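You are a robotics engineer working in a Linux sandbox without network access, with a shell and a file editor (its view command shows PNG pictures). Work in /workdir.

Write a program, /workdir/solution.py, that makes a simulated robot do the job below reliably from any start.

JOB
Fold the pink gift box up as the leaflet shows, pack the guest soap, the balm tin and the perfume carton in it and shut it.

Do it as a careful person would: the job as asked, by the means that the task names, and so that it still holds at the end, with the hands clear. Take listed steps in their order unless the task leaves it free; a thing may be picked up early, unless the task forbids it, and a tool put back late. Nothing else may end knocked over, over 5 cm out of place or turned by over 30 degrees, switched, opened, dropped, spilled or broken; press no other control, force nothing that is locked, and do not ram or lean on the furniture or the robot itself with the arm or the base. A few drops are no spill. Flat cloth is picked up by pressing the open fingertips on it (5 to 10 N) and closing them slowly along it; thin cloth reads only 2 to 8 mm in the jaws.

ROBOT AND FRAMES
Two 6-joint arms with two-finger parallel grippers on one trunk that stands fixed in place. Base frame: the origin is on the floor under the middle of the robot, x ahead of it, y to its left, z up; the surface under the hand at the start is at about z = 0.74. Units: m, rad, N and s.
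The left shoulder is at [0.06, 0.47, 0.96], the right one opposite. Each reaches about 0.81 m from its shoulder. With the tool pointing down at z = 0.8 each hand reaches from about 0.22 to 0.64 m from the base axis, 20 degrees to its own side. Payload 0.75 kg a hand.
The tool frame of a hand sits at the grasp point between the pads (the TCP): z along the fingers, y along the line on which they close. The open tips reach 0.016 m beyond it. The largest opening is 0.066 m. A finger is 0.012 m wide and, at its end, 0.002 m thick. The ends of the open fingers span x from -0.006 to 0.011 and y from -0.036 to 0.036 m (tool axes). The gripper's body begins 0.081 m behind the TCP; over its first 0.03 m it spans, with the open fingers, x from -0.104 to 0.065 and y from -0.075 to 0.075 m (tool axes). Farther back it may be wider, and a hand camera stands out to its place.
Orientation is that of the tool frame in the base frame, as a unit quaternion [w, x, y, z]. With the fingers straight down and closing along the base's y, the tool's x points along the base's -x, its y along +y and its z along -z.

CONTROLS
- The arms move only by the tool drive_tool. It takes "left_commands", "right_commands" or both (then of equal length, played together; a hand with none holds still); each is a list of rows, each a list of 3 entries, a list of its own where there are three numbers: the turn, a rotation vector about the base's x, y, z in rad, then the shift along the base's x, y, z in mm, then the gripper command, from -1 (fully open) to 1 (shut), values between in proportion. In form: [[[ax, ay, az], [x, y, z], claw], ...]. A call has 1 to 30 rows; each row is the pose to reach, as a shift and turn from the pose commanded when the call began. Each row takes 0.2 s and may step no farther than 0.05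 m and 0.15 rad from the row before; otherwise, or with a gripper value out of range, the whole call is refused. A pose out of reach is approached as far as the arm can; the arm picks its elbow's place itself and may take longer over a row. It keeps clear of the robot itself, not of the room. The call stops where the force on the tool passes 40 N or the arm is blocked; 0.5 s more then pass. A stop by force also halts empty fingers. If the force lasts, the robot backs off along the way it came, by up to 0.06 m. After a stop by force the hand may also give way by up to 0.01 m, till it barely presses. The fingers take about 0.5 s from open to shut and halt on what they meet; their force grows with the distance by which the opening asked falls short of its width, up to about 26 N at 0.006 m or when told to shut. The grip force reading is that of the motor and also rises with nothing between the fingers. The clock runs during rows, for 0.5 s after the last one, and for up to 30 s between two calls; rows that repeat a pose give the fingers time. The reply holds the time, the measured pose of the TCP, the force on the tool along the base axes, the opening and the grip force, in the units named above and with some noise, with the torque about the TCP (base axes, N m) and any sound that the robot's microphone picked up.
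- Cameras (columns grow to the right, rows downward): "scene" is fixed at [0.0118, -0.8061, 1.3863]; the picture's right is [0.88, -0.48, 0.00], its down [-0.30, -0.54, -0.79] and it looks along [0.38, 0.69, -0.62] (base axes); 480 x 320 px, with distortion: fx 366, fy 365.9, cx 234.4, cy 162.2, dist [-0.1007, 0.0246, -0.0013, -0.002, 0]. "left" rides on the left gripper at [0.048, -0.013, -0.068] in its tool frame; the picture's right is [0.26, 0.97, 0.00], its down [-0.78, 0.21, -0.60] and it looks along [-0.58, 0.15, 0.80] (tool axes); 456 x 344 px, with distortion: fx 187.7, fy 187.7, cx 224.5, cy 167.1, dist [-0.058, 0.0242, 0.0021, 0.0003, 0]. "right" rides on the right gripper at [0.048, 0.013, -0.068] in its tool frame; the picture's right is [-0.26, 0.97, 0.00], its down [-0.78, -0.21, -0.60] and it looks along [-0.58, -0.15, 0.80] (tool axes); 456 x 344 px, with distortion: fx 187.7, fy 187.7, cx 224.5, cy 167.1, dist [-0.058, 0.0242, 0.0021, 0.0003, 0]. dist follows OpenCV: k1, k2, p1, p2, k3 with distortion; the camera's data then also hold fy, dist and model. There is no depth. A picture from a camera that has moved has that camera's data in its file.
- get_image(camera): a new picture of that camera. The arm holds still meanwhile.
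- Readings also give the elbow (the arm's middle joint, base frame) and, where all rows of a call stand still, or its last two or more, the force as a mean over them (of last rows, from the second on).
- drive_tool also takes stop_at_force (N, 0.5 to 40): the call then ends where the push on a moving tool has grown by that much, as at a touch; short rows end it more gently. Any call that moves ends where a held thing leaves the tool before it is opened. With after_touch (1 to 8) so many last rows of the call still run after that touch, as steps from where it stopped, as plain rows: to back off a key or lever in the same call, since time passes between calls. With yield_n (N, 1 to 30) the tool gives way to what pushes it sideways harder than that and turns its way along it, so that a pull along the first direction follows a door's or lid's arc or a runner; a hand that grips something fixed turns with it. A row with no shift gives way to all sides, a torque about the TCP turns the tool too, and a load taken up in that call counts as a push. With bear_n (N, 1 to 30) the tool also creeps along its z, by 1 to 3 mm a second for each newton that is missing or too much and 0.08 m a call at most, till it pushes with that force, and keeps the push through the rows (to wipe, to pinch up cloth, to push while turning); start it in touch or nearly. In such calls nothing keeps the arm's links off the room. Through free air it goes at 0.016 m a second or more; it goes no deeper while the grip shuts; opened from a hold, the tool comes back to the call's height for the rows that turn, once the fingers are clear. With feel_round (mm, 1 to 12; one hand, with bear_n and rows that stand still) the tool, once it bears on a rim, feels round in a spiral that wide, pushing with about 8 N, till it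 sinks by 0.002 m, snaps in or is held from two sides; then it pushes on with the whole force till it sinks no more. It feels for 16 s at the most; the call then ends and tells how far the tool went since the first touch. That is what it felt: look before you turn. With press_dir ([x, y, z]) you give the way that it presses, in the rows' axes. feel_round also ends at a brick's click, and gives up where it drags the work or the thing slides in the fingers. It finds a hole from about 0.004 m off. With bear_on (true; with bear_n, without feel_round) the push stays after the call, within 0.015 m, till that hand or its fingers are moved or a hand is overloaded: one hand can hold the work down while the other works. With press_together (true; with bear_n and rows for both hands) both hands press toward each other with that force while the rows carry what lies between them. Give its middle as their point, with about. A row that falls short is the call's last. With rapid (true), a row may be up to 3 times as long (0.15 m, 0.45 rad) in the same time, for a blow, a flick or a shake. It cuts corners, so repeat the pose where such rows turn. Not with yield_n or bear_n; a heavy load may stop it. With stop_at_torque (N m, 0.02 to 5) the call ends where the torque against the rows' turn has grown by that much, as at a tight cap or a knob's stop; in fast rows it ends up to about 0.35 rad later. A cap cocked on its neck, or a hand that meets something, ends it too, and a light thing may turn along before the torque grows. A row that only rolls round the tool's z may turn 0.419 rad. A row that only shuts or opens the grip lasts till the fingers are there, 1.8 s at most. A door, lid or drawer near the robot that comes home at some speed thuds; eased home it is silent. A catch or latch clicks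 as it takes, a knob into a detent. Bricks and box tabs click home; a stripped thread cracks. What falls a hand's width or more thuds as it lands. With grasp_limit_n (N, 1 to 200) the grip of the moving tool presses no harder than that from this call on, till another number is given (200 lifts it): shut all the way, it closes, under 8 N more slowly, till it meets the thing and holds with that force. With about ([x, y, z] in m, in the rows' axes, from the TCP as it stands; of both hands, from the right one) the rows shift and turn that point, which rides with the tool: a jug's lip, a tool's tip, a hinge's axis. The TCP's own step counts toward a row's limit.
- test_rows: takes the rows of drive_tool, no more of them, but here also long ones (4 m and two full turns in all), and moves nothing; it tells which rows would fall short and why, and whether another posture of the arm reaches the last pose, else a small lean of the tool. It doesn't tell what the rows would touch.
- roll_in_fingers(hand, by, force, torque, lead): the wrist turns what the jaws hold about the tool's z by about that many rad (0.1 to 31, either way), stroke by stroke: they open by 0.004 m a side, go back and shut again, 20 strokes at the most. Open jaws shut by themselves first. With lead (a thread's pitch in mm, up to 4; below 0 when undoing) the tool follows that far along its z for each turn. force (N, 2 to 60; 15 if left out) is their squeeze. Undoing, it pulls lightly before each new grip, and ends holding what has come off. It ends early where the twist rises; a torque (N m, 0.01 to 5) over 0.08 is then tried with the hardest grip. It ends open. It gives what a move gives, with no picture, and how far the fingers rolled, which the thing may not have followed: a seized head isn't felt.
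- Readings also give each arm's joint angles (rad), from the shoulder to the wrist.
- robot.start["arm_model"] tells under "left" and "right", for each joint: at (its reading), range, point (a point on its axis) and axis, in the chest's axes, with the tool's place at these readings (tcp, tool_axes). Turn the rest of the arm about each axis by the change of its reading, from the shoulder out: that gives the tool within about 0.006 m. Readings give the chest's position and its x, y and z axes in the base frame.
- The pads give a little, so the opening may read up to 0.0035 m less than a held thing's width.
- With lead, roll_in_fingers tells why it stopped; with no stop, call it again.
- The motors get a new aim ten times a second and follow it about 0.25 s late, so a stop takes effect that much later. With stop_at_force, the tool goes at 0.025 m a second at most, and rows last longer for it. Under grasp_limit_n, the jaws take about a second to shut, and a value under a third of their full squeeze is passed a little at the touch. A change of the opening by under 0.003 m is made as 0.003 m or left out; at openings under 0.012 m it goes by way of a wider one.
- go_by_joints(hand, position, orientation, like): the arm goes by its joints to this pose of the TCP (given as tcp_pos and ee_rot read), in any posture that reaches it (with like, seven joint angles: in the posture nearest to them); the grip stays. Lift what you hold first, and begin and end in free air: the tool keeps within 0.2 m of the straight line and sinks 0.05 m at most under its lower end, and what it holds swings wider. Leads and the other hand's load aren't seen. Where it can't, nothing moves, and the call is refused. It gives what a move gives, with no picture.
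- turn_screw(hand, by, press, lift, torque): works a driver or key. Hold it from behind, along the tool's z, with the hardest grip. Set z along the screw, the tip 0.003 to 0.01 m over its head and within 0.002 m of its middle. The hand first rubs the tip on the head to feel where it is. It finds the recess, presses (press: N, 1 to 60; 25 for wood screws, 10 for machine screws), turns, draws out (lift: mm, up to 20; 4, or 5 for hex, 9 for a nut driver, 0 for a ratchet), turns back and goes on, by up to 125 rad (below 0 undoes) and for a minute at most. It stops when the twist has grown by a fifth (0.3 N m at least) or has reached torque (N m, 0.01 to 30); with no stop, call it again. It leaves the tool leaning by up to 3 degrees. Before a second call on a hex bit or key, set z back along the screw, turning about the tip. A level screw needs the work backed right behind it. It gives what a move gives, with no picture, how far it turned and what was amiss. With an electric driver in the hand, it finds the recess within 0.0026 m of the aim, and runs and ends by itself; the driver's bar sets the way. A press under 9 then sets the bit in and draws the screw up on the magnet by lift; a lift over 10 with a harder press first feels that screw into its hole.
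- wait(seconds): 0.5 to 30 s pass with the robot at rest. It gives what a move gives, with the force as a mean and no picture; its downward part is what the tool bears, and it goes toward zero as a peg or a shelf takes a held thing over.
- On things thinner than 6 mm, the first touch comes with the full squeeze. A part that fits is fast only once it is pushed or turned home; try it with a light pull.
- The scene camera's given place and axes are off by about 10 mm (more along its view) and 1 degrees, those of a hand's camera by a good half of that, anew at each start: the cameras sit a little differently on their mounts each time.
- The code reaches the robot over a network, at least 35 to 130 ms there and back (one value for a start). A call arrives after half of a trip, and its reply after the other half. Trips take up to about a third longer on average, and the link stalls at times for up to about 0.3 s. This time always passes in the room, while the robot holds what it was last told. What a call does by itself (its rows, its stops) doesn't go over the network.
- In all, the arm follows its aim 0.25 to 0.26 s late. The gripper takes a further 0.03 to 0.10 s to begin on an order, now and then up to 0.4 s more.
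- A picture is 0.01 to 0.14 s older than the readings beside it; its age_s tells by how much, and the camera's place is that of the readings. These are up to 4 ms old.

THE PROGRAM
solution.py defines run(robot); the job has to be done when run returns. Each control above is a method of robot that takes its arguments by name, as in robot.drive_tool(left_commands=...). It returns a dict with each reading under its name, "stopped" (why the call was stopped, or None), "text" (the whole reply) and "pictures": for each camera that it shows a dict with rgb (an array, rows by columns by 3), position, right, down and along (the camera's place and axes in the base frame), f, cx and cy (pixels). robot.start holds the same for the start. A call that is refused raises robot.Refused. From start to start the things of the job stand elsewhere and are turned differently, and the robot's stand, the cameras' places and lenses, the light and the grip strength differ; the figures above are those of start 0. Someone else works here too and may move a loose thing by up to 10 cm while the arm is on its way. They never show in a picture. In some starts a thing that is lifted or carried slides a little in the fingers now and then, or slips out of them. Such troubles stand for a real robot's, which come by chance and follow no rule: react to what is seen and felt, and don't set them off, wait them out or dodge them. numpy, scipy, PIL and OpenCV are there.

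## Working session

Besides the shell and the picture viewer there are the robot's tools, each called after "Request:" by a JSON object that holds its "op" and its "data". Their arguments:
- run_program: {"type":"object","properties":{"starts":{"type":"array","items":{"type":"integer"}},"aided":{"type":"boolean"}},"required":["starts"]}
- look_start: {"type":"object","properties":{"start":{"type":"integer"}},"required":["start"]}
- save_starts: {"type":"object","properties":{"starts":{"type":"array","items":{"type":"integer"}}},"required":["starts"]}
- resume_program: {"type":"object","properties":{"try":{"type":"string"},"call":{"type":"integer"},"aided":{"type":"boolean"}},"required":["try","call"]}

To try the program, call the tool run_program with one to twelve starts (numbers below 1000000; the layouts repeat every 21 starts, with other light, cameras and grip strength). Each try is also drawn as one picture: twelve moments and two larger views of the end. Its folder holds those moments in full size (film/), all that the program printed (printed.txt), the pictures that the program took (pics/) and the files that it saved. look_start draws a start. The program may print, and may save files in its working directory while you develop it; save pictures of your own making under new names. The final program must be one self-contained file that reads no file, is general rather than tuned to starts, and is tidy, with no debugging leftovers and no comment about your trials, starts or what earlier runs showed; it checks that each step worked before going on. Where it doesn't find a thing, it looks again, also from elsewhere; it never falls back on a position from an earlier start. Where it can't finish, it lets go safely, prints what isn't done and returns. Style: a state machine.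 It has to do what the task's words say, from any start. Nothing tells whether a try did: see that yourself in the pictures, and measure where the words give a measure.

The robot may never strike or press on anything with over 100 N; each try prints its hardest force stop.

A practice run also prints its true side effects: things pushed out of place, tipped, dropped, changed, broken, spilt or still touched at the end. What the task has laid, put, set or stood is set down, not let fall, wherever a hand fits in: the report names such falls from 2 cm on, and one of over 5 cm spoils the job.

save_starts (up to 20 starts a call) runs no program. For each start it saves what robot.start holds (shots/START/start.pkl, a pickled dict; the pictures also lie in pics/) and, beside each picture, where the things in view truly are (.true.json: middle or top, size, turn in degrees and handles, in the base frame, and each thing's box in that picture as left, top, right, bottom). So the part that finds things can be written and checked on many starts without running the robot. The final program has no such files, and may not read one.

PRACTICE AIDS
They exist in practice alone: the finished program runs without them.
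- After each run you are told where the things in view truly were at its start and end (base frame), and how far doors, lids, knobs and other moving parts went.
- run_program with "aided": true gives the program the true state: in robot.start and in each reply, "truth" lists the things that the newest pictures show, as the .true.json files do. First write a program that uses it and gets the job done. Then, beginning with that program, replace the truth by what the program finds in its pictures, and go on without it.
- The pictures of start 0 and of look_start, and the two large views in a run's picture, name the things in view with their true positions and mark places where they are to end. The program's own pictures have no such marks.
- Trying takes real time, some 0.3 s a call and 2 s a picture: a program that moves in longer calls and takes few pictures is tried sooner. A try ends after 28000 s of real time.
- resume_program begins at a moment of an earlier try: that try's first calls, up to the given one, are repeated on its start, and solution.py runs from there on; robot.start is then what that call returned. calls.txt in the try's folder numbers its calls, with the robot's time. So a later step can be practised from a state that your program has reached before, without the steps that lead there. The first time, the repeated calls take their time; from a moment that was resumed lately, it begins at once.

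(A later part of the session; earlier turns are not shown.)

```bash
cd /workdir && ls src && wc -l src/*.py && ls *.png | head -50
```

```text
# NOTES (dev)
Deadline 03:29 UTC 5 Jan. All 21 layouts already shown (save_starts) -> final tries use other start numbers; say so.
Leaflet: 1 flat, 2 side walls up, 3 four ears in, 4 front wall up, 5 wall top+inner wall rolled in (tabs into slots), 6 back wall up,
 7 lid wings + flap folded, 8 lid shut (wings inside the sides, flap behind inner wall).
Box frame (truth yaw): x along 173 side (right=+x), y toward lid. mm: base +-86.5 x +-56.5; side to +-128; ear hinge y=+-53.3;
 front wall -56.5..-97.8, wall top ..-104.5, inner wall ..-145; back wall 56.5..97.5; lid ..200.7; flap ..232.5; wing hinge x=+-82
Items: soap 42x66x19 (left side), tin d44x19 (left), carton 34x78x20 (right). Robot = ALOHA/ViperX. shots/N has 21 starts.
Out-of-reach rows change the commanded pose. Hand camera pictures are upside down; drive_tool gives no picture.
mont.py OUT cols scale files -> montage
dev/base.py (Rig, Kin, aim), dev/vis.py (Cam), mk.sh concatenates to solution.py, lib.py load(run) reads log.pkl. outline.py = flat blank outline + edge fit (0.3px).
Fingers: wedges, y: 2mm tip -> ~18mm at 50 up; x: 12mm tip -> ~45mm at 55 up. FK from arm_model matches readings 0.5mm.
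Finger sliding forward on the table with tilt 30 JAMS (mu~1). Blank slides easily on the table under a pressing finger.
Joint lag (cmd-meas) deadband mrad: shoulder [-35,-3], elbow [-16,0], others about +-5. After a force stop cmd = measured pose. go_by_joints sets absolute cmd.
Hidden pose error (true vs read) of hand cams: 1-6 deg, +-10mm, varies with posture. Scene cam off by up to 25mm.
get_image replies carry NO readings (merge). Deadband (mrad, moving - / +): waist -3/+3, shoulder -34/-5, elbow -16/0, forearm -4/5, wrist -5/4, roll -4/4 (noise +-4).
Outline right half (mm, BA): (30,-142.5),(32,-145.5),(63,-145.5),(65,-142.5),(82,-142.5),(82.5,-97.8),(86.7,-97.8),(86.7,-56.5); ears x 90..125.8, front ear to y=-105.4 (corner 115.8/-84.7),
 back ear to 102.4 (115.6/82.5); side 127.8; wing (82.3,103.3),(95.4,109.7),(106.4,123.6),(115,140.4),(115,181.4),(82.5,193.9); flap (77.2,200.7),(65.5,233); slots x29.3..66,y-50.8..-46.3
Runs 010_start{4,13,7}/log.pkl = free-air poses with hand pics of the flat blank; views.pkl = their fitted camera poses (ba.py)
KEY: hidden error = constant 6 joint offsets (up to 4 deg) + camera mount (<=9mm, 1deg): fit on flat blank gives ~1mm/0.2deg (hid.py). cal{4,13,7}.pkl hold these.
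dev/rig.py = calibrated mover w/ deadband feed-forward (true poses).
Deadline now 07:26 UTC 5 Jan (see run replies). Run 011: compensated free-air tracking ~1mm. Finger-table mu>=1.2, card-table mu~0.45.
Arm stiffness: radial 3-4 N/mm, vertical ~1, tangential (waist) 0.2 -> use force feed-forward dq=K^-1 J^T F. Side wall lifted by edge friction to 8deg then slipped (push too weak/sideways).
00_head.py
10_arm.py
20_model.py
30_vision.py
40_plan.py
45_poses.py
47_stages.py
50_job.py
  115 src/00_head.py
  234 src/10_arm.py
  134 src/20_model.py
  403 src/30_vision.py
   59 src/40_plan.py
  195 src/45_poses.py
  174 src/47_stages.py
  798 src/50_job.py
 2112 total
v.png
```

View /workdir/runs/064_start114/film.png

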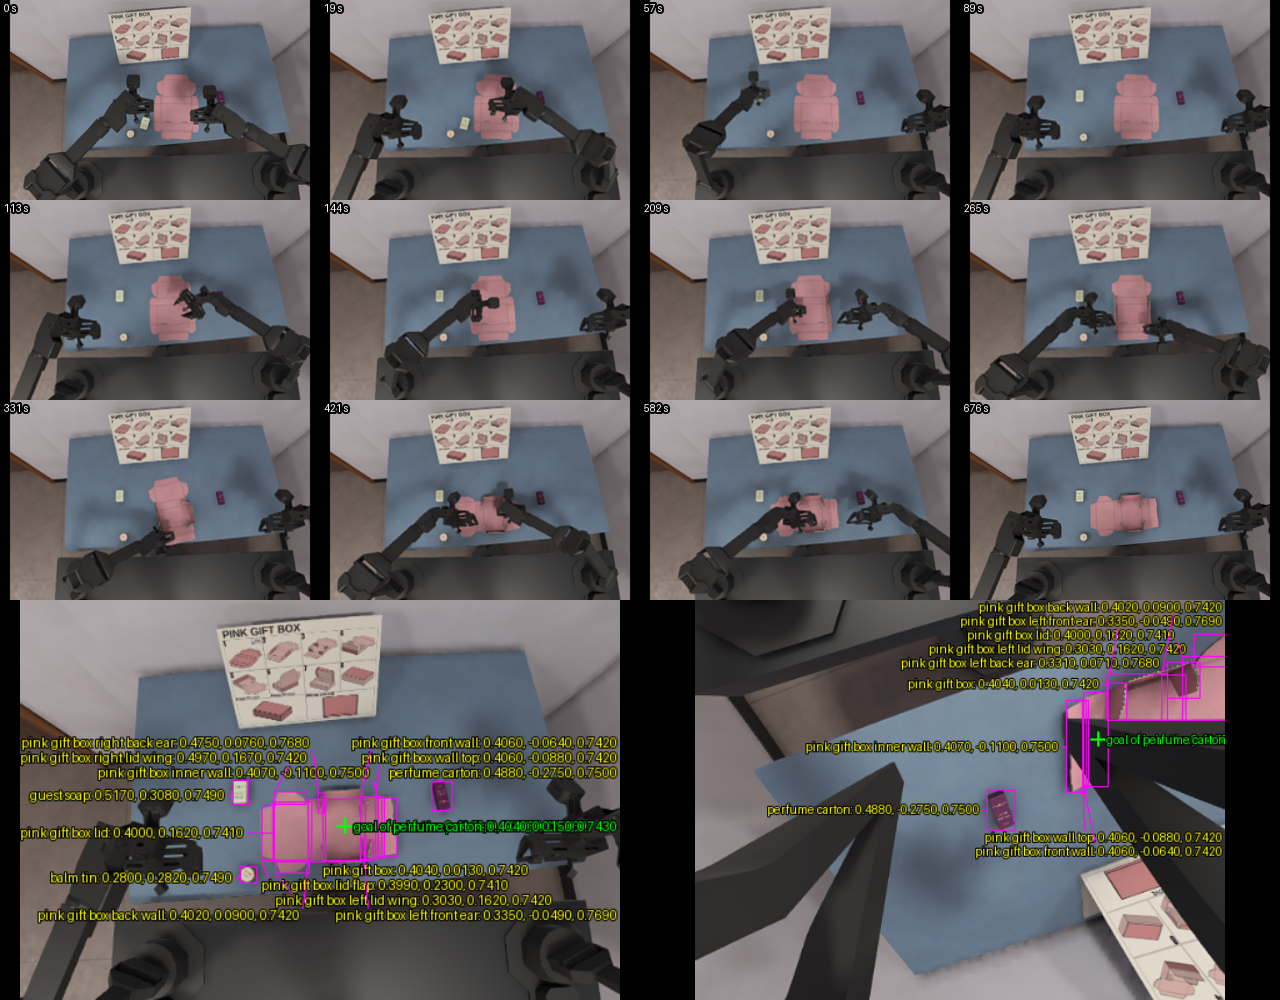

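```bash
cd /workdir; cat src/50_job.py
```

```text
# ---------------------------------------------------------------- the job

# Viewpoints (distance, tilt, spin, lean, ahead) from which the arms are calibrated.
HIGH_VIEWS = ((520, 50, 0, 10, 0), (520, 5, -80, 0, 20), (380, 20, -45, 0, 0),
              (330, 15, 0, 10, 0), (400, 35, 50, 10, 0))
LOW_VIEWS = ((290, 38, 0, 0, 0), (250, 55, 0, 5, 0), (230, 30, 45, 5, 0), (220, 8, 80, 0, 0),
             (220, 5, 0, 0, 0), (270, -15, -70, 0, 15), (220, 10, -90, 0, 0), (240, 30, -60, 0, 0))
# Spots (ahead, to the hand's own side) that are looked at when a gift is missing.
SEARCH_SPOTS = (380, 330), (380, 170), (450, 450), (520, 250)

ENDS = 1, -1
SIDES, FRONT_EARS, BACK_EARS = ([(name, end) for end in ENDS]
                                for name in ("side", "front ear", "back ear"))
FRONT = ["front", "top", "inner"]
LOCKED = dict(zip(SIDES + FRONT_EARS + FRONT, (89, 89, 90, 90, 89, 84, 95)))

FIRST_STATES = "sides", "hook", "tuck", "flap"      # of the four stages
NEED_ROOM = "ears", "hook", "front", "tuck", "wings", "flap", "back", "shut"
HARD_GRIP, EDGE_GRIP = 200, 9
LIGHT_GRIPS = 6, 7.5, 9, 9      # one after the other, while the jaws' own friction stalls them
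PRESS = 22      # a fingertip's push that keeps the box from sliding


class Job:
    """The state machine: each state is a method that does one step and names the next state.

    survey -> clear -> drag -> sharpen -> sides -> ears
    -> advance -> clear -> turn -> hook -> front
    -> advance -> clear -> turn -> tuck -> wings
    -> advance -> clear -> turn -> flap -> back -> pack -> shut -> done

    A state names itself again until it has seen or felt that its step worked.
    Trouble leads to recover, and from there back to the state that had it.
    """

    def __init__(self, robot):
        self.rig = Rig(robot)
        self.right, self.left = self.arms = self.rig.arms
        self.room, self.box, self.stages = Room(), None, []
        self.gifts, self.packed, self.sightings = {}, set(), []
        self.unsure = []        # the creases that the present step may change
        self.dip = {arm: CARD for arm in self.arms}     # how low a tip has to go to meet an edge
        self.ground = {arm: 0.0 for arm in self.arms}   # the height at which it feels the table
        self.state, self.troubled, self.tries = "survey", None, Counter()

    def run(self):
        try:
            while self.state != "done":
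                self.state = self.step()
            print("The box is folded, packed and shut.")
        except Exception as reason:     # whatever it is, the hands have to let go
            print(f"Gave up: {reason}. Not done: {', '.join(self.undone())}.")
        self.let_go()

    def undone(self):
        folded = self.box is not None and self.walls_stand() and self.box["back"] > 20
        return (["folding the box"] * (not folded)
                + ["packing the " + gift.name for gift in GIFTS if gift not in self.packed]
                + ["shutting the lid"])

    def step(self):
        """Run the present state; a box that has slid out of the hands' room is first put back."""
        if self.state != "recover":
            self.troubled, self.unsure = self.state, []
        try:
            if self.state in NEED_ROOM and not self.has_room(8, 16):
                return "turn"
            return getattr(self, self.state)()
        except Trouble as trouble:
            print(f"Trouble at '{self.state}': {trouble}")
            return "recover"

    def recover(self):
        """Take the hands away, look at the box afresh and try the step again."""
        self.attempt("getting out of trouble", 25)
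        self.let_go()
        if self.troubled != "survey":
            self.look(*self.unsure)
        return self.troubled

    def attempt(self, what, limit):
        """Count a try at something, and give up when there were too many."""
        self.tries[what] += 1
        if self.tries[what] > limit:
            raise GiveUp(f"{limit} tries failed at {what}")

    # ---- moving

    def other(self, arm):
        return self.left if arm is self.right else self.right

    def hand_at(self, end):
        return self.right if facing(self.right, self.box.place[2]) == end else self.left

    def go(self, arm, *way, **options):
        """Move a hand through poses in the world; the other one, if it is idle, makes way."""
        other = self.other(arm)
        balls = np.array([hand_balls(pose) for pose in way])[:, :, None] - hand_balls(other.goal())
        gap = (norm(balls, axis=-1) - HAND_BALLS[:, 3] - HAND_BALLS[:, 3:]).min()
        if gap < 40 and other.goal().p[2] > 130:
            self.rest(other)
        self.rig.move({arm: way}, **options)

    def work(self, arm, *way, **options):
        """Move a hand through poses in the box frame."""
        self.go(arm, *self.on_box(arm, way), **options)

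    def work_both(self, *ways, step):
        self.rig.move({arm: self.on_box(arm, way) for arm, way in zip(self.arms, ways)}, step)

    def on_box(self, arm, way):
        return [pose.at(self.box.place).raised(self.ground[arm]) for pose in way]

    def shortfall(self, arm):
        """How far a hand is from where it was told to be, in the box frame."""
        return (arm.goal().p - arm.pose().p) @ Rz(self.box.place[2])

    def resting(self, arm):
        return viewpoint(arm, V(380, -330 * arm.side, 0), 420, 10, lean=10)

    def rising(self, arm, height=100):
        pose = arm.goal()
        return [pose, pose.raised(max(height - pose.p[2], 0))]

    def rest(self, *arms):
        self.rig.move({arm: self.rising(arm) + [self.resting(arm)] for arm in arms})

    def let_go(self):
        """Release what is pinched, back the fingers out the way they point and rest the arms."""
        for arm in sorted(self.arms, key=lambda arm: norm(arm.row.force)):
            pose = arm.pose().opened(min(arm.width + 12, FULL_OPEN) * (arm.width > 1))
            ways = [pose.shifted(-70 * pose.R[:, 2]).raised(10), pose.raised(70)]
            if pose.p[2] < 130:
                with suppress(Trouble):
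                    away = max(ways, key=lambda way: min(self.room.margin(arm, way), 10))
                    self.rig.move({arm: [pose, pose, pose, away]}, 12)
        for arm in self.arms:
            with suppress(Trouble):
                self.rest(arm)
            with suppress(Trouble):
                self.rig.jump(arm, self.resting(arm))

    def hover(self, arm, pose):
        """Go to a pose over the box and see from there that the box hasn't moved."""
        self.work(arm, pose, pose, grasp_limit_n=HARD_GRIP)
        self.check_box(arm)

    def pin(self, arm, pose, force):
        """Hold the card down with the fingertips."""
        self.hover(arm, pose.raised(70))
        self.work(arm, pose, pose.pushing(z=-force), step=12)

    def check_pinch(self, arm, what):
        if not 1 < arm.width < 5:
            raise Trouble(f"the {what} isn't in the fingers")

    # ---- looking

    def check_box(self, arm):
        if misfit([self.rig.picture(arm)], self.box, self.room.leaflet) > 0.05:
            raise Trouble("the box isn't where it was")

    def look(self, *unsure, at=(0, 20, 10)):
        """Measure the box from both hands; if the fit is poor, again from farther off."""
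        for search, distance, tilt in ((False, 300, 38), (True, 420, 40), (True, 480, 30)):
            target = placed(V(at), self.box.place)[0]
            self.rig.move({arm: self.rising(arm) + [self.outlook(arm, target, distance, tilt)]
                           for arm in self.arms})
            if self.measure([panel.name for panel in PANELS[1:]] if search else unsure, search):
                return
        raise Trouble("the box doesn't look as it should")

    def outlook(self, arm, target, distance, tilt):
        """A viewpoint on the target at which the hand has room."""
        poses = [viewpoint(arm, target, distance, tilt, lean=lean) for lean in (8, 0, 20, -10, 30)]
        return max(poses, key=lambda pose: min(self.room.margin(arm, pose), 30))

    def pictures(self):
        return [self.rig.picture(arm) for arm in self.arms]

    def measure(self, unsure, search=False):
        """Fit the box to new pictures; tell if it fits."""
        views = self.pictures()
        box = measure_box(views, self.box, unsure, search)
        good = misfit(views, box, self.room.leaflet) < 0.04
        if good:
            self.box = box
        return good

    def tour(self, arm, viewpoints, margin):
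        """Pictures of the blank from those viewpoints at which the hand has room."""
        views = []
        for numbers in viewpoints:
            pose = viewpoint(arm, placed(V((0, 25, 0)), self.box.place)[0], *numbers)
            if self.room.margin(arm, pose) > margin:
                self.go(arm, pose, pose)
                views.append(self.rig.picture(arm))
        self.rest(arm)
        return views

    def calibrate(self, views):
        """Calibrate the arms on these and the earlier views of the blank."""
        turn, origin = Rz(self.box.place[2]), self.box.place * V(1, 1, 0)
        group = [(view, (view.eye - origin) @ turn, turn.T @ view.axes)
                 for view in views if locate_camera(view, self.box)]
        if any(sum(view.arm is arm for view, _, _ in group) < 2 for arm in self.arms):
            raise Trouble("the flat box isn't seen well enough")
        self.box, miss = fit_arms(self.arms, self.sightings + [group])
        if miss > 2.5:
            raise Trouble("the pictures of the flat box disagree")
        self.sightings.append(group)

    def find_gifts(self, missing, views=()):
        """Find the gifts in the views at hand, and in new ones from more and more places."""
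        for spot in (None, *SEARCH_SPOTS):
            if spot:
                targets = {arm: V(*spot, 0) * V(1, -arm.side, 1) for arm in self.arms}
                self.rig.move({arm: self.rising(arm, 160) + [self.outlook(arm, target, 420, 10)]
                               for arm, target in targets.items()})
                views = [*views, *self.pictures()]
            likeness = 0.35 if spot == SEARCH_SPOTS[-1] else 0.58
            found = {gift: find_gift(views, gift, self.room, likeness) for gift in missing}
            self.gifts.update({gift: place for gift, place in found.items() if place is not None})
            missing = [gift for gift in missing if found[gift] is None]
            if not missing:
                return
        raise Trouble(f"the {missing[0].name} is nowhere to be seen")

    def spot_gift(self, arm, gift):
        """Measure a gift under the hand; tell if it is there."""
        place = find_gift([self.rig.picture(arm)], gift, self.room)
        if place is not None:
            self.gifts[gift] = place
        return place is not None

    # ---- handling the gifts

    def gift_hand(self, gift):
        return self.right if gift is CARTON else self.left

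    def holds(self, arm, gift):
        return abs(arm.width - gift.width) < 5

    def check_gift(self, arm, gift):
        if not self.holds(arm, gift):
            raise Trouble(f"the {gift.name} isn't in the fingers")

    def pick(self, arm, gift, goal=None):
        """Take a light hold of a gift where it is seen to lie; gives the grip and its frame."""
        for height in (70, 70, 95, 120):
            grip, place = choose_grip(self.room, arm, gift, self.gifts[gift], goal)
            self.go(arm, *[grip.at(place).raised(height).opened(FULL_OPEN)] * 2)
            if not self.spot_gift(arm, gift):
                self.find_gifts([gift])
                continue
            shift = wrap(self.gifts[gift] - place, V(1e4, 1e4, 180)) * V(1, 1, gift is not TIN)
            if norm(shift) < 15:
                break
        else:
            raise Trouble(f"the {gift.name} isn't where it was seen")
        pose = grip.at(place + shift)
        self.go(arm, pose.raised(25).opened(FULL_OPEN), pose.opened(gift.width + 18), step=15)
        for limit in LIGHT_GRIPS:
            if arm.width > gift.width + 1:
                self.go(arm, pose, pose, pose, grasp_limit_n=limit)
        self.check_gift(arm, gift)
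        return grip, place + shift

    def carry_height(self, gift, start, goal):
        """How high a gift must be lifted for it and the hand to clear what is on the way."""
        others = [placed(gift_corners(g), self.gifts[g]) for g in GIFTS if g is not gift]
        things = np.vstack([self.box.edges()[0]] + others)
        aside = cKDTree(np.linspace(start[:2], goal[:2], 40)).query(things[:, :2])[0]
        headroom = np.interp(aside, (55, 60, 130, 131), (0, 50, 50, 500))
        return 14 + np.max(things[:, 2] - headroom, initial=0)

    def put(self, arm, gift, grip, start, goal, floor=0):
        """Carry a gift to a goal and set it down; in trouble, take it back."""
        lifted = grip.raised(self.carry_height(gift, start, goal))
        try:
            self.go(arm, lifted.at(start), lifted.at(goal), carrying=True, step=20)
            self.check_gift(arm, gift)
            if floor:
                self.check_box(arm)
        except Trouble:
            if self.holds(arm, gift):
                self.go(arm, *self.rising(arm, lifted.p[2]), lifted.at(start))
                self.set_down(arm, grip.at(start), 16)
            raise
        self.gifts[gift] = goal
        self.set_down(arm, grip.at(goal).raised(floor), 7 if floor else 16)

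    def set_down(self, arm, pose, play):
        """Lower a gift, open the jaws by play and lift the hand off it."""
        self.go(arm, pose.raised(6), pose, pose, carrying=True, step=12)
        pose = pose.opened(arm.width + play)
        self.go(arm, pose, pose, pose)
        self.go(arm, pose.raised(50), *[pose.raised(70).opened(FULL_OPEN)] * 3,
                grasp_limit_n=HARD_GRIP)

    def keep_out(self):
        """A tree of the points that the box and the hands will cover in the stages to come."""
        boxes = [self.box] + [stage.box.moved(before.box.place)
                              for before, stage in zip(self.stages, self.stages[1:])]
        return cKDTree(np.vstack([swept(self.room, *pair) for pair in zip(boxes, self.stages)]))

    def put_aside(self, arm, gift, grip, place):
        """Lay a held gift where it is out of the way."""
        others = [self.gifts[other] for other in GIFTS if other is not gift]
        spot = choose_spot(self.room, self.keep_out(), arm, grip, gift, place, others)
        self.put(arm, gift, grip, place, spot)
        if not self.spot_gift(arm, gift):
            self.find_gifts([gift])
        self.rest(arm)

    # ---- getting ready for a stage

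    def survey(self):
        """Find the blank, calibrate the arms on it, map the table and plan the stages."""
        self.attempt("finding the things", 3)
        for arm in sorted(self.arms, key=lambda arm: arm.side * arm.pose().p[1]):
            self.rig.jump(arm, self.resting(arm))
        aside, scene = self.pictures(), self.rig.picture()
< truncated lines 324-491 >
...      way = []
        for a in np.linspace(20, angle, 14):
            force = 1.5 + a / 60 + np.interp(a, (130, 145), (0, extra))
            tilt = np.interp(a, (50, 110), (42, last_tilt))
            way.append(leaf.under(arm, a, radius * depth, force, tilt))
        self.work(arm, *way[:5], step=8)
        shifts = np.linspace(np.clip(self.shortfall(arm), -8, 8), ZERO, 10)
        self.work(arm, *map(Pose.shifted, way[4:], shifts), step=8)
        self.work(arm, *[pose.pushing() for pose in way[:1:-1]], leaf.wedge(arm, depth + 10, 70),
                  step=15)

    # ---- first stage: the side walls and their ears

    def sides(self):
        """Fold the side walls up."""
        for end in ENDS:
            if self.box["side", end] < 58:
                self.fold(self.hand_at(end), side_leaf(end), 141)
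                return "sides"
        return "ears"

    def ears(self):
        """Turn the four ears in."""
        for end in ENDS:
            for name, way, angle in (("front ear", -1, 155), ("back ear", 1, 150)):
                if self.box[name, end] < 62:
                    self.attempt("folding the ears", 9)
                    self.fold_ear(self.hand_at(end), (name, end), way, angle)
                    self.look(("side", end))
                    return "ears"
        return "advance"

    def fold_ear(self, arm, ear, way, angle):
        """Pinch an ear and turn it in by an angle; it springs back."""
        name, end = ear
        grip = ear_grip(arm, end, way, self.box[ear], self.box["side", end])
        self.unsure = [ear, ("side", end)]
        self.hover(arm, grip.opened(30).raised(60))
        self.work(arm, grip.opened(30), grip, grip, grip, step=20)
        self.check_pinch(arm, name)
        self.work(arm, *[ear_grip(arm, end, way, a) for a in np.linspace(self.box[ear], angle, 10)],
                  step=12)
        self.check_pinch(arm, name)
        self.box[ear] = sprung_back(angle - 8)
        self.work(arm, *[ear_grip(arm, end, way, a) for a in np.linspace(angle, 104, 4)])
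        free = ear_grip(arm, end, way, 104).opened(36)
        self.work(arm, free, free, free, free.raised(60))

    # ---- second stage: the front wall

    def hook(self):
        """Crease the top of the front wall beforehand, so that it will hook over the ears."""
        right, left = self.arms
        if self.box["top"] + self.box["inner"] > 62:
            return "front"
        self.attempt("creasing the top of the front wall", 6)
        self.unsure = ["top", "front"]
        if self.box["top"] + self.box["inner"] < 12:
            self.prise(right, TOP_LEAF)
        self.pin(left, TOP_LEAF.pin(left), 20)
        self.swing(right, TOP_LEAF, 50, last_tilt=42)
        self.swing(right, TOP_LEAF._replace(width=0), 155, radius=0.52, extra=3, last_tilt=42)
        self.box["top"] = 74
        self.look("top", "front", at=TOP_LEAF.sight())
        return "hook"

    def walls_stand(self):
        return min(self.box[name] for name in SIDES + ["front"]) > 78

    def front(self):
        """Roll the front wall over the ears and lock it; a click tells that it is locked."""
        if self.walls_stand() and self.rig.clicks:
            self.box.update(LOCKED)
            return "advance"
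        self.attempt("locking the front wall", 5)
        self.unsure, self.rig.clicks = FRONT + SIDES, 0
        if self.walls_stand():
            self.hover(self.right, front_grip(self.right).opened(50).raised(50))
            self.work(self.right, front_grip(self.right).opened(50))
        else:
            if self.box["front"] < 8:
                self.lift_front()
            self.roll()
        self.lock()
        self.box.update(LOCKED)
        self.look(*self.unsure)
        return "front"

    def lift_front(self):
        """Give the front wall a first bend by lifting it by the inner wall."""
        right, left = self.arms
        self.pin(left, touch(left, (25, 36, 4), -90, 44), 18)
        self.work(right, nip(right, 0, 30, 70), nip(right, 0, 30), step=20)
        self.work(right, *[nip(right, 0)] * 4, *[nip(right, a, force=3) for a in (10, 20, 30, 38)],
                  step=10)
        self.work(right, nip(right, 14), *[nip(right, 14, 30)] * 3, nip(right, 14, 30, 60), step=20)
        self.box["front"] = 12
        self.look("front", at=(0, -30, 10))

    def roll(self):
        """Stand the front wall up and hook its top over one ear, then over the other."""
        right, left = self.arms
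        self.reach_over_side(1)
        self.work(right, before_front(right, -150, 45), before_front(right, -135, 10))
        self.work(right, before_front(right, -115, 2), before_front(right, -100, 2),
                  before_front(right, -88, 3).pushing(y=2), front_push(right, 22, 3),
                  front_push(right, 40, 4), front_push(right, 55, 4.5), step=8)
        self.draw_side(1)
        self.work(right, front_push(right, 60, 4.5), front_push(right, 75, 5),
                  front_push(right, 88, 6.5), step=8)
        self.work(right, *[front_roll(right, -22, 30, 10, 20).pushing(y=5.5)] * 2, step=5)
        self.work(right, *[front_roll(right, -22, 30, 0, 20).pushing(y=4, z=-12)] * 2, step=5)
        self.release_side(1)
        self.reach_over_side(-1)
        self.work(right, *[front_roll(right, -22, 30, 8, 20).pushing(y=5.5)] * 2, step=5)
        self.draw_side(-1)
        self.work(right, front_roll(right, -12, 30).pushing(y=4, z=-3),
                  front_roll(right, 5, 28).pushing(y=1, z=-10), step=5)
        self.release_side(-1)
        self.rest(left)
        for dip, height in ((22, 24), (40, 21), (60, 20), (75, 18)):
            self.work(right, *[front_roll(right, dip, height).pushing(z=-12)] * 2, step=4)

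    def reach_over_side(self, end):
        """Set the left hand astride a side wall, with its inner tip pinning the floor."""
        self.work(self.left, brace(end, FULL_OPEN, 75))
        self.work(self.left, brace(end, FULL_OPEN), brace(end, FULL_OPEN, force=PRESS), step=12)

    def draw_side(self, end):
        """Close the left jaws until the side wall stands upright."""
        # Drawing the left wall drags the tip toward the shoulder, which adds to its push.
        forces = np.linspace(PRESS, PRESS - 7 * (end < 0), 9)
        widths = np.r_[np.linspace(FULL_OPEN, 39, 8), 39]
        self.work(self.left, *[brace(end, width, force=f) for width, f in zip(widths, forces)])

    def release_side(self, end):
        way = (39, 4), (44, 7), (52, 8), (60, 8), (60, 75)
        self.work(self.left, *[brace(end, width, height) for width, height in way], step=20)

    def lock(self):
        """Pinch the inner wall against the front wall until its tabs snap into their slots."""
        right = self.right
        pinch = touch(right, (0, -50, 13), 90, 0)
        low = pinch.raised(-6.5)
        self.work(right, *[pinch] * 5, step=20)
        for _ in range(4):
            if right.width < DOUBLE_WALL:
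                break
            self.work(right, *[pinch.opened(26)] * 3, *[low.opened(26).pushing(z=-5)] * 2)
            self.work(right, *[low] * 4)
        closed = right.width < DOUBLE_WALL
        self.work(right, *[pinch.raised(-1).pushing(z=-6)] * 2)
        self.work(right, *[pinch.opened(30)] * 3, pinch.opened(30).raised(77), step=20)
        if closed and not self.rig.clicks:
            rim, above = rim_hold(right), rim_hold(right, z=75)
            self.work(right, above)
            self.work(right, rim, *[rim.pushing(z=-14)] * 2, above, step=10)

    # ---- third stage: the back ears and the lid's wings

    def tuck(self):
        """Crease the back ears fully against the side walls, so that they clear the back wall."""
        for end in ENDS:
            if self.box["back ear", end] < 86:
                self.attempt("creasing the back ears", 6)
                flat = self.squeeze_ear(self.hand_at(end), end)
                self.look()
                self.box["back ear", end] = 90 if flat else 80
                return "tuck"
        return "wings"

    def squeeze_ear(self, arm, end):
        """Close the jaws over a corner; tell if they felt the ear lie flat on the side wall."""
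        angles = np.linspace(74, 172, 9)
        wide, shut = ear_squeeze(arm, end, 74, 18), ear_squeeze(arm, end, 172).opened(0)
        self.pin(self.other(arm), floor_pin(self.other(arm), end), 14)
        self.work(arm, wide.raised(45), grasp_limit_n=HARD_GRIP)
        self.work(arm, wide, *[ear_squeeze(arm, end, a, -2) for a in angles], shut, shut, step=15)
        flat = 4 < arm.width < 11
        self.work(arm, *[ear_squeeze(arm, end, a, 12) for a in angles[:0:-1]],
                  ear_squeeze(arm, end, 90, 12).raised(45))
        return flat

    def wings(self):
        """Crease the lid's wings so far that they spring back to upright."""
        for end in ENDS:
            if self.box["wing", end] < 80:
                self.fold(self.hand_at(end), wing_leaf(end, self.stages[0].lean), 178, extra=2)
                return "wings"
        return "advance"

    # ---- last stage: the lid, the gifts and shutting

    def flap(self):
        """Crease the lid's flap only part way: its spring is what will hold the lid shut."""
        if self.box["flap"] < 48:
            self.fold(self.left, FLAP_LEAF, 125)
            return "flap"
        return "back"

    def back(self):
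        """Tip the box to get a finger under the lid, and fold the back wall up."""
        right, left = self.arms
        if self.box["back"] > 20:
            return "pack"
        self.attempt("folding the back wall", 4)
        self.unsure = ["back", "lid"]
        grip = front_grip(right)
        self.hover(right, grip.opened(34).raised(50))
        self.work(right, grip.opened(34), step=20)
        self.work(right, *[grip] * 4, front_grip(right, 8), front_grip(right, 16), step=5)
        self.work(left, behind_lid(left, 270, 120), behind_lid(left, 250, 50),
                  behind_lid(left, 230, 12), behind_lid(left, 170, 14), step=20)
        self.work(right, front_grip(right, 8), grip, grip.pushing(z=-10), step=5)
        way = [lid_push(left, back, max(8, self.box["lid"]), out, force=1.5)
               for back, out in ((15, 75), (30, 60), (45, 45), (60, 45), (82, 45))]
        self.work(left, *way, step=12)
        self.work(left, *[pose.pushing() for pose in way[:0:-1]],
                  behind_lid(left, 230, 60), behind_lid(left, 240, 130), step=20)
        self.work(right, grip, *[grip.opened(34)] * 3, grip.opened(34).raised(50))
        self.box["back"] = 33
        self.look("back", "lid", at=(0, 50, 40))
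        return "back"

    def pack(self):
        """Lay the next gift in its berth and see that it lies there."""
        gift = next((gift for gift in GIFTS if gift not in self.packed), None)
        if gift is None:
            return "shut"
        self.attempt("packing the " + gift.name, 7)
        arm = self.gift_hand(gift)
        self.rest(*self.arms)
        berth = placed(V(BERTH[gift]), self.box.place)[0] + self.box.place[2] * UP
        grip, place = self.pick(arm, gift, berth)
        if carry_room(self.room, arm, grip, berth) <= 10:
            self.put_aside(arm, gift, grip, place)
            return "pack"
        self.put(arm, gift, grip, place, berth, CARD)
        quality, place = fit_gift([self.rig.picture(arm)], gift, berth)
        if quality < 0.55 or norm((place - berth)[:2]) > 18:
            raise Trouble(f"the {gift.name} doesn't lie in its place in the box")
        self.go(arm, *self.rising(arm, 160))
        self.packed.add(gift)
        self.look(at=(0, 30, 40))
        return "pack"

    def shut(self):
        """Shut the lid, and see with the hands off it that it stays shut."""
        if self.box["back"] > 80 and self.box["back"] + self.box["lid"] > 172:
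            return "done"
        self.attempt("shutting the lid", 4)
        self.unsure = ["back", "lid", "flap"]
        self.raise_lid()
        self.lower_lid()
        self.box.update({"back": 88, "lid": 92, "flap": 88})
        self.look("back", "lid", at=(0, 0, 30))
        return "shut"

    def raise_lid(self):
        """While the right hand holds the box, the left swings the lid half over and keeps it so."""
        right, left = self.arms
        back, lid = self.box["back"], max(self.box["lid"], 5)
        self.hover(right, rim_hold(right, z=75))
        self.work(right, rim_hold(right), rim_hold(right).pushing(z=-16), step=10)
        self.work(left, behind_lid(left, 240, 150), behind_lid(left, 230, 60),
                  lid_push(left, back, lid, off=20), grasp_limit_n=HARD_GRIP)
        backs = np.linspace(back + 10, 90, 4)
        widths = np.interp(backs + lid, (25, 50, 65, 95), (0, 30, 46, 62))
        way = [lid_push(left, a, lid, width=width, force=1.4) for a, width in zip(backs, widths)]
        way += [lid_push(left, 90, a, width=62, force=2) for a in (max(lid, 25), 50)]
        self.work(left, *way, step=8)
        self.work(left, lid_push(left, 90, 51, width=62))
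        self.work(right, rim_hold(right), rim_hold(right, -43, 52), rim_hold(right, -80, 53),
                  before_flap(right, -95, 80), step=10)
        self.work(right, viewpoint(right, V(0, -20, 40), 230, 55, lean=5))
        self.box.update({"back": 90, "lid": 51})
        self.measure(["back", "lid"])

    def lower_lid(self):
        """The left hand presses the lid down as the right guides the flap behind the front wall."""
        right, left = self.arms
        pose = left.pose()
        tip = pose.p + pose.R @ V(2.5, -pose.width / 2 - 1, TIP) - self.box.place * V(1, 1, 0)
        tip = tip @ Rz(self.box.place[2]) - V(0, WALL_Y, 42.5)

        def hold(angle, forward=0, down=0):
            return straddle(left, angle, tip[0], norm(tip[1:])).pushing(y=-forward, z=-down)

        self.work(left, hold(64), hold(64), step=5)
        self.box.update({"back": 90, "lid": 64})
        self.measure(["back", "lid"])
        lid, flap = self.box["lid"] + self.box["back"] - 90, self.box["flap"]
        self.work(right, before_flap(right, -95, 80))
        self.work(right, flap_push(right, lid, flap, off=10), flap_push(right, lid, flap), step=5)
        self.work_both([flap_push(right, lid, a, 4) for a in (78, 92, 106)],
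                       [hold(64, force) for force in (0, 0, 1, 2, 3)], step=4)
        self.work_both([flap_push(right, a, 106, 4) for a in np.linspace(lid, 77, 9)],
                       [hold(64 + (79 - lid) * t, 3, t) for t in np.linspace(0, 1, 9)], step=100)
        self.work_both([before_flap(right, -48, 47).pushing(y=3), before_flap(right, -56, 50),
                        before_flap(right, -70, 58)],
                       [hold(84, 3, 5), hold(84, 3, 5), hold(86, 1, 5), hold(88, 0, 5)], step=4)
        self.work(right, before_flap(right, -110, 80))
        self.work(left, hold(90, 0, 6), step=5)
        self.work(left, hold(90), hold(82), step=2)


def run(robot):
    Job(robot).run()
```

```bash
cd /workdir && sed -n 322,495p src/50_job.py
```

```text
            self.rig.jump(arm, self.resting(arm))
        aside, scene = self.pictures(), self.rig.picture()
        self.rig.move({arm: [viewpoint(arm, V(390, -60, 0), 480, 40, lean=10)]
                       for arm in self.arms})
        views = self.pictures()
        self.box, self.sightings = find_blank(views + [scene]), []
        self.rest(self.left)
        for arm in self.arms:
            views += self.tour(arm, HIGH_VIEWS, 15)
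            fit_mount(arm, [view for view in views if view.arm is arm])
        self.calibrate(views)
        views += aside
        for view in views:
            view.eye, view.axes = view.arm.eye(view.joints)
        if locate_camera(scene, self.box):
            views.append(scene)
        self.room = Room(find_table(views))
        self.room.leaflet = find_leaflet(views, self.box, self.room)
        self.find_gifts(GIFTS, views)
        self.stages = plan_stages(self.room, self.arms, self.box)
        return "clear"

    def clear(self):
        """Put aside any gift that is hard to get at or lies where the box or the hands will be."""
        keep_out = self.keep_out()
        for gift in sorted(GIFTS, key=lambda gift: -self.gifts[gift][0]):
            place, arm = self.gifts[gift], self.gift_hand(gift)
            handy = self.room.margin(arm, gift_grip(arm).at(turned_alike(gift, place))).max() > 20
            if (gift_room(keep_out, gift, place) < 20 or not handy) and self.tries[gift] < 5:
                self.tries[gift] += 1
                self.put_aside(arm, gift, *self.pick(arm, gift))
                return "clear"
        return "drag" if len(self.stages) == len(FIRST_STATES) else "turn"

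    def has_room(self, loss, enough):
        """Whether the hands have enough room for the stage, or nearly as much as was planned."""
        stage = self.stages[0]
        planned, actual = (min(self.room.margin(arm, pose.at(place)) for arm, pose in stage.poses)
                           for place in (stage.box.place, self.box.place))
        return actual > min(planned - loss, enough)

    def in_place(self):
        off = wrap(self.box.place - self.stages[0].box.place, V(1e4, 1e4, 360))
        return self.has_room(5, 20) and norm(off[:2]) < 20 and abs(off[2]) < 6

    def drag(self):
        """Slide the flat blank into place under the fingertips of both hands."""
        self.look()
        if self.in_place():
            return "sharpen"
        self.attempt("sliding the flat box into place", 7)
        start = self.box.place
        places = [place for place in route(self.room, self.box, self.stages[0].box.place)
                  if abs(place[2] - start[2]) < 56]
        turn = places[-1][2] - start[2]
        places = V(start, *places, places[-1] + np.clip(turn, -4, 4) * UP)
        ways = drag_poses(self.room, self.arms, places)
        for arm, poses in ways.items():
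            pulls = 4.5 * unit(np.diff([pose.p for pose in poses], axis=0)) - 7 * UP
            self.go(arm, poses[0].raised(40))
            ways[arm] = [poses[0], poses[0].pushing(z=-7), poses[0].pushing(*pulls[0]),
                         *[pose.pushing(*pull) for pose, pull in zip(poses[1:], pulls)],
                         poses[-1].pushing(z=-7), poses[-1], poses[-1].raised(50)]
        self.rig.move(ways, step=12, abreast=True)
        self.box = self.box.moved(places[-2])
        return "drag"

    def sharpen(self):
        """Calibrate again from close by, in postures like those of the work."""
        self.attempt("calibrating the arms", 3)
        self.rest(self.left)
        self.calibrate([view for arm in self.arms for view in self.tour(arm, LOW_VIEWS, 20)])
        self.look()
        return "sides"

    def advance(self):
        """Leave a finished stage, and see whether the gifts still lie where they did."""
        self.rest(*self.arms)
        views = self.pictures()
        for gift in GIFTS:
            place = find_gift(views, gift, self.room)
            if place is not None and norm((place - self.gifts[gift])[:2]) > 25:
                self.gifts[gift] = place
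        self.stages.pop(0)
        return "clear"

    def turn(self):
        """Carry the box by a side wall to the place of the stage."""
        if self.in_place():
            return FIRST_STATES[-len(self.stages)]
        self.attempt("turning the box", 16)
        places = [self.box.place] + route(self.room, self.box, self.stages[0].box.place)
        usual = self.left if wrap((places[1][2] + places[-1][2]) / 2) < 15 else self.right
        arm, end, grip = max(
            ((arm, end, side_grip(arm, end, self.box["side", end]))
             for arm, end in product((usual, self.other(usual)), (-1, 1))),
            key=lambda choice: min(*self.room.margin(choice[0], choice[2].at(places)), 18))
        self.rest(self.other(arm))
        self.hover(arm, grip.opened(30).raised(50))
        self.work(arm, grip.opened(30), grip, grip, grip, step=20)
        self.check_pinch(arm, "side wall")
        self.go(arm, *[grip.raised(3).at(place) for place in places], step=15)
        self.box = self.box.moved(places[-1])
        self.work(arm, grip, *[grip.opened(30)] * 3, grip.opened(30).raised(50))
        self.look(*[("side", end)] * (not self.walls_stand()))
        return "turn"

    # ---- folding a panel that lies flat

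    def fold(self, arm, leaf, angle, extra=0):
        """Crease a panel by swinging it over by an angle, while the other hand pins the box."""
        self.attempt("folding the " + spoken(leaf.name), 10)
        self.unsure = [leaf.name]
        if self.box[leaf.name] < 10:
            self.prise(arm, leaf)
        self.pin(self.other(arm), leaf.pin(self.other(arm)), 18)
        self.swing(arm, leaf, angle, extra=extra)
        self.box[leaf.name] = sprung_back(angle)
        self.look(leaf.name, at=leaf.sight())

    def prise(self, arm, leaf):
        """Give a flat panel a first bend, enough to get a fingertip under its edge."""
        self.hover(arm, leaf.lever(arm, 0, 6, leaf.depth + 10).raised(67))
        for inset, lift in leaf.levers:
            self.lever(arm, leaf, inset, lift)
        self.box[leaf.name] = 8
        self.look(leaf.name, at=leaf.sight())
        if self.box[leaf.name] < 3:
            raise Trouble(f"the {spoken(leaf.name)} still lies flat")

    def lever(self, arm, leaf, inset, lift):
        """One fingertip stands inside the hinge while the other lifts the edge by friction."""
        # A leaning finger meets the edge with a corner: it has to dip less and squeeze more.
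        dip, squeeze = self.dip[arm] - abs(leaf.lean) / 35, EDGE_GRIP + abs(leaf.lean) / 8
        width = leaf.depth + inset - 1

        def pressing(tilt, opening=0, force=PRESS):
            pose = leaf.lever(arm, inset, tilt, max(width, opening))
            return pose.opened(opening).pushing(z=-force)

        while self.room.margin(arm, pressing(-lift).at(self.box.place)) < 8 and lift > 18:
            lift -= 2
        level = np.degrees(dip / width)
        down = leaf.lever(arm, inset, level, width + 7)
        self.work(arm, *[down.raised(20)] * 2, down, down.pushing(z=-4), step=8)
        for level in (level, level - 1):
            self.work(arm, *[pressing(level, width - 3, 5)] * 3, grasp_limit_n=squeeze)
            # An outer tip that sticks on the table draws the hand outward as the jaws close.
            drawn = self.shortfall(arm)[:2] @ cs(leaf.azimuth)
            if arm.width + drawn < width + 2.3:
                break
        inset -= np.clip(drawn - 1.5, 0, 5)
        self.ground[arm] = np.clip(self.ground[arm] - 0.6 * (self.shortfall(arm)[2] + 0.5), -2, 3)
        self.work(arm, *[pressing(level, width - 3)] * 3,
                  *map(pressing, np.linspace(level, -lift, 8)))
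        held = arm.width > 0.85 * leaf.depth
        free = pressing(-4, width + 7)
        self.work(arm, pressing(-4), free, free, free, free.pushing(), free.pushing().raised(20))
        if not held:
            self.dip[arm] = np.clip(self.dip[arm] + (-0.5 if drawn > 2 else 0.35), 1, 5)
            raise Trouble(f"the edge of the {spoken(leaf.name)} slipped off the finger")

    def swing(self, arm, leaf, angle, radius=0.7, extra=0, last_tilt=25):
        """Slip a fingertip under a prised panel and fold it over by an angle; it springs back."""
        depth = leaf.depth
        self.work(arm, leaf.wedge(arm, depth + 14, 60), leaf.wedge(arm, depth + 12, 15),
                  grasp_limit_n=HARD_GRIP)
        self.work(arm, leaf.wedge(arm, depth + 10, 2.8), leaf.wedge(arm, depth - 10, 2.8, 1.5),
                  step=5)
        way = []
        for a in np.linspace(20, angle, 14):
            force = 1.5 + a / 60 + np.interp(a, (130, 145), (0, extra))
            tilt = np.interp(a, (50, 110), (42, last_tilt))
            way.append(leaf.under(arm, a, radius * depth, force, tilt))
```

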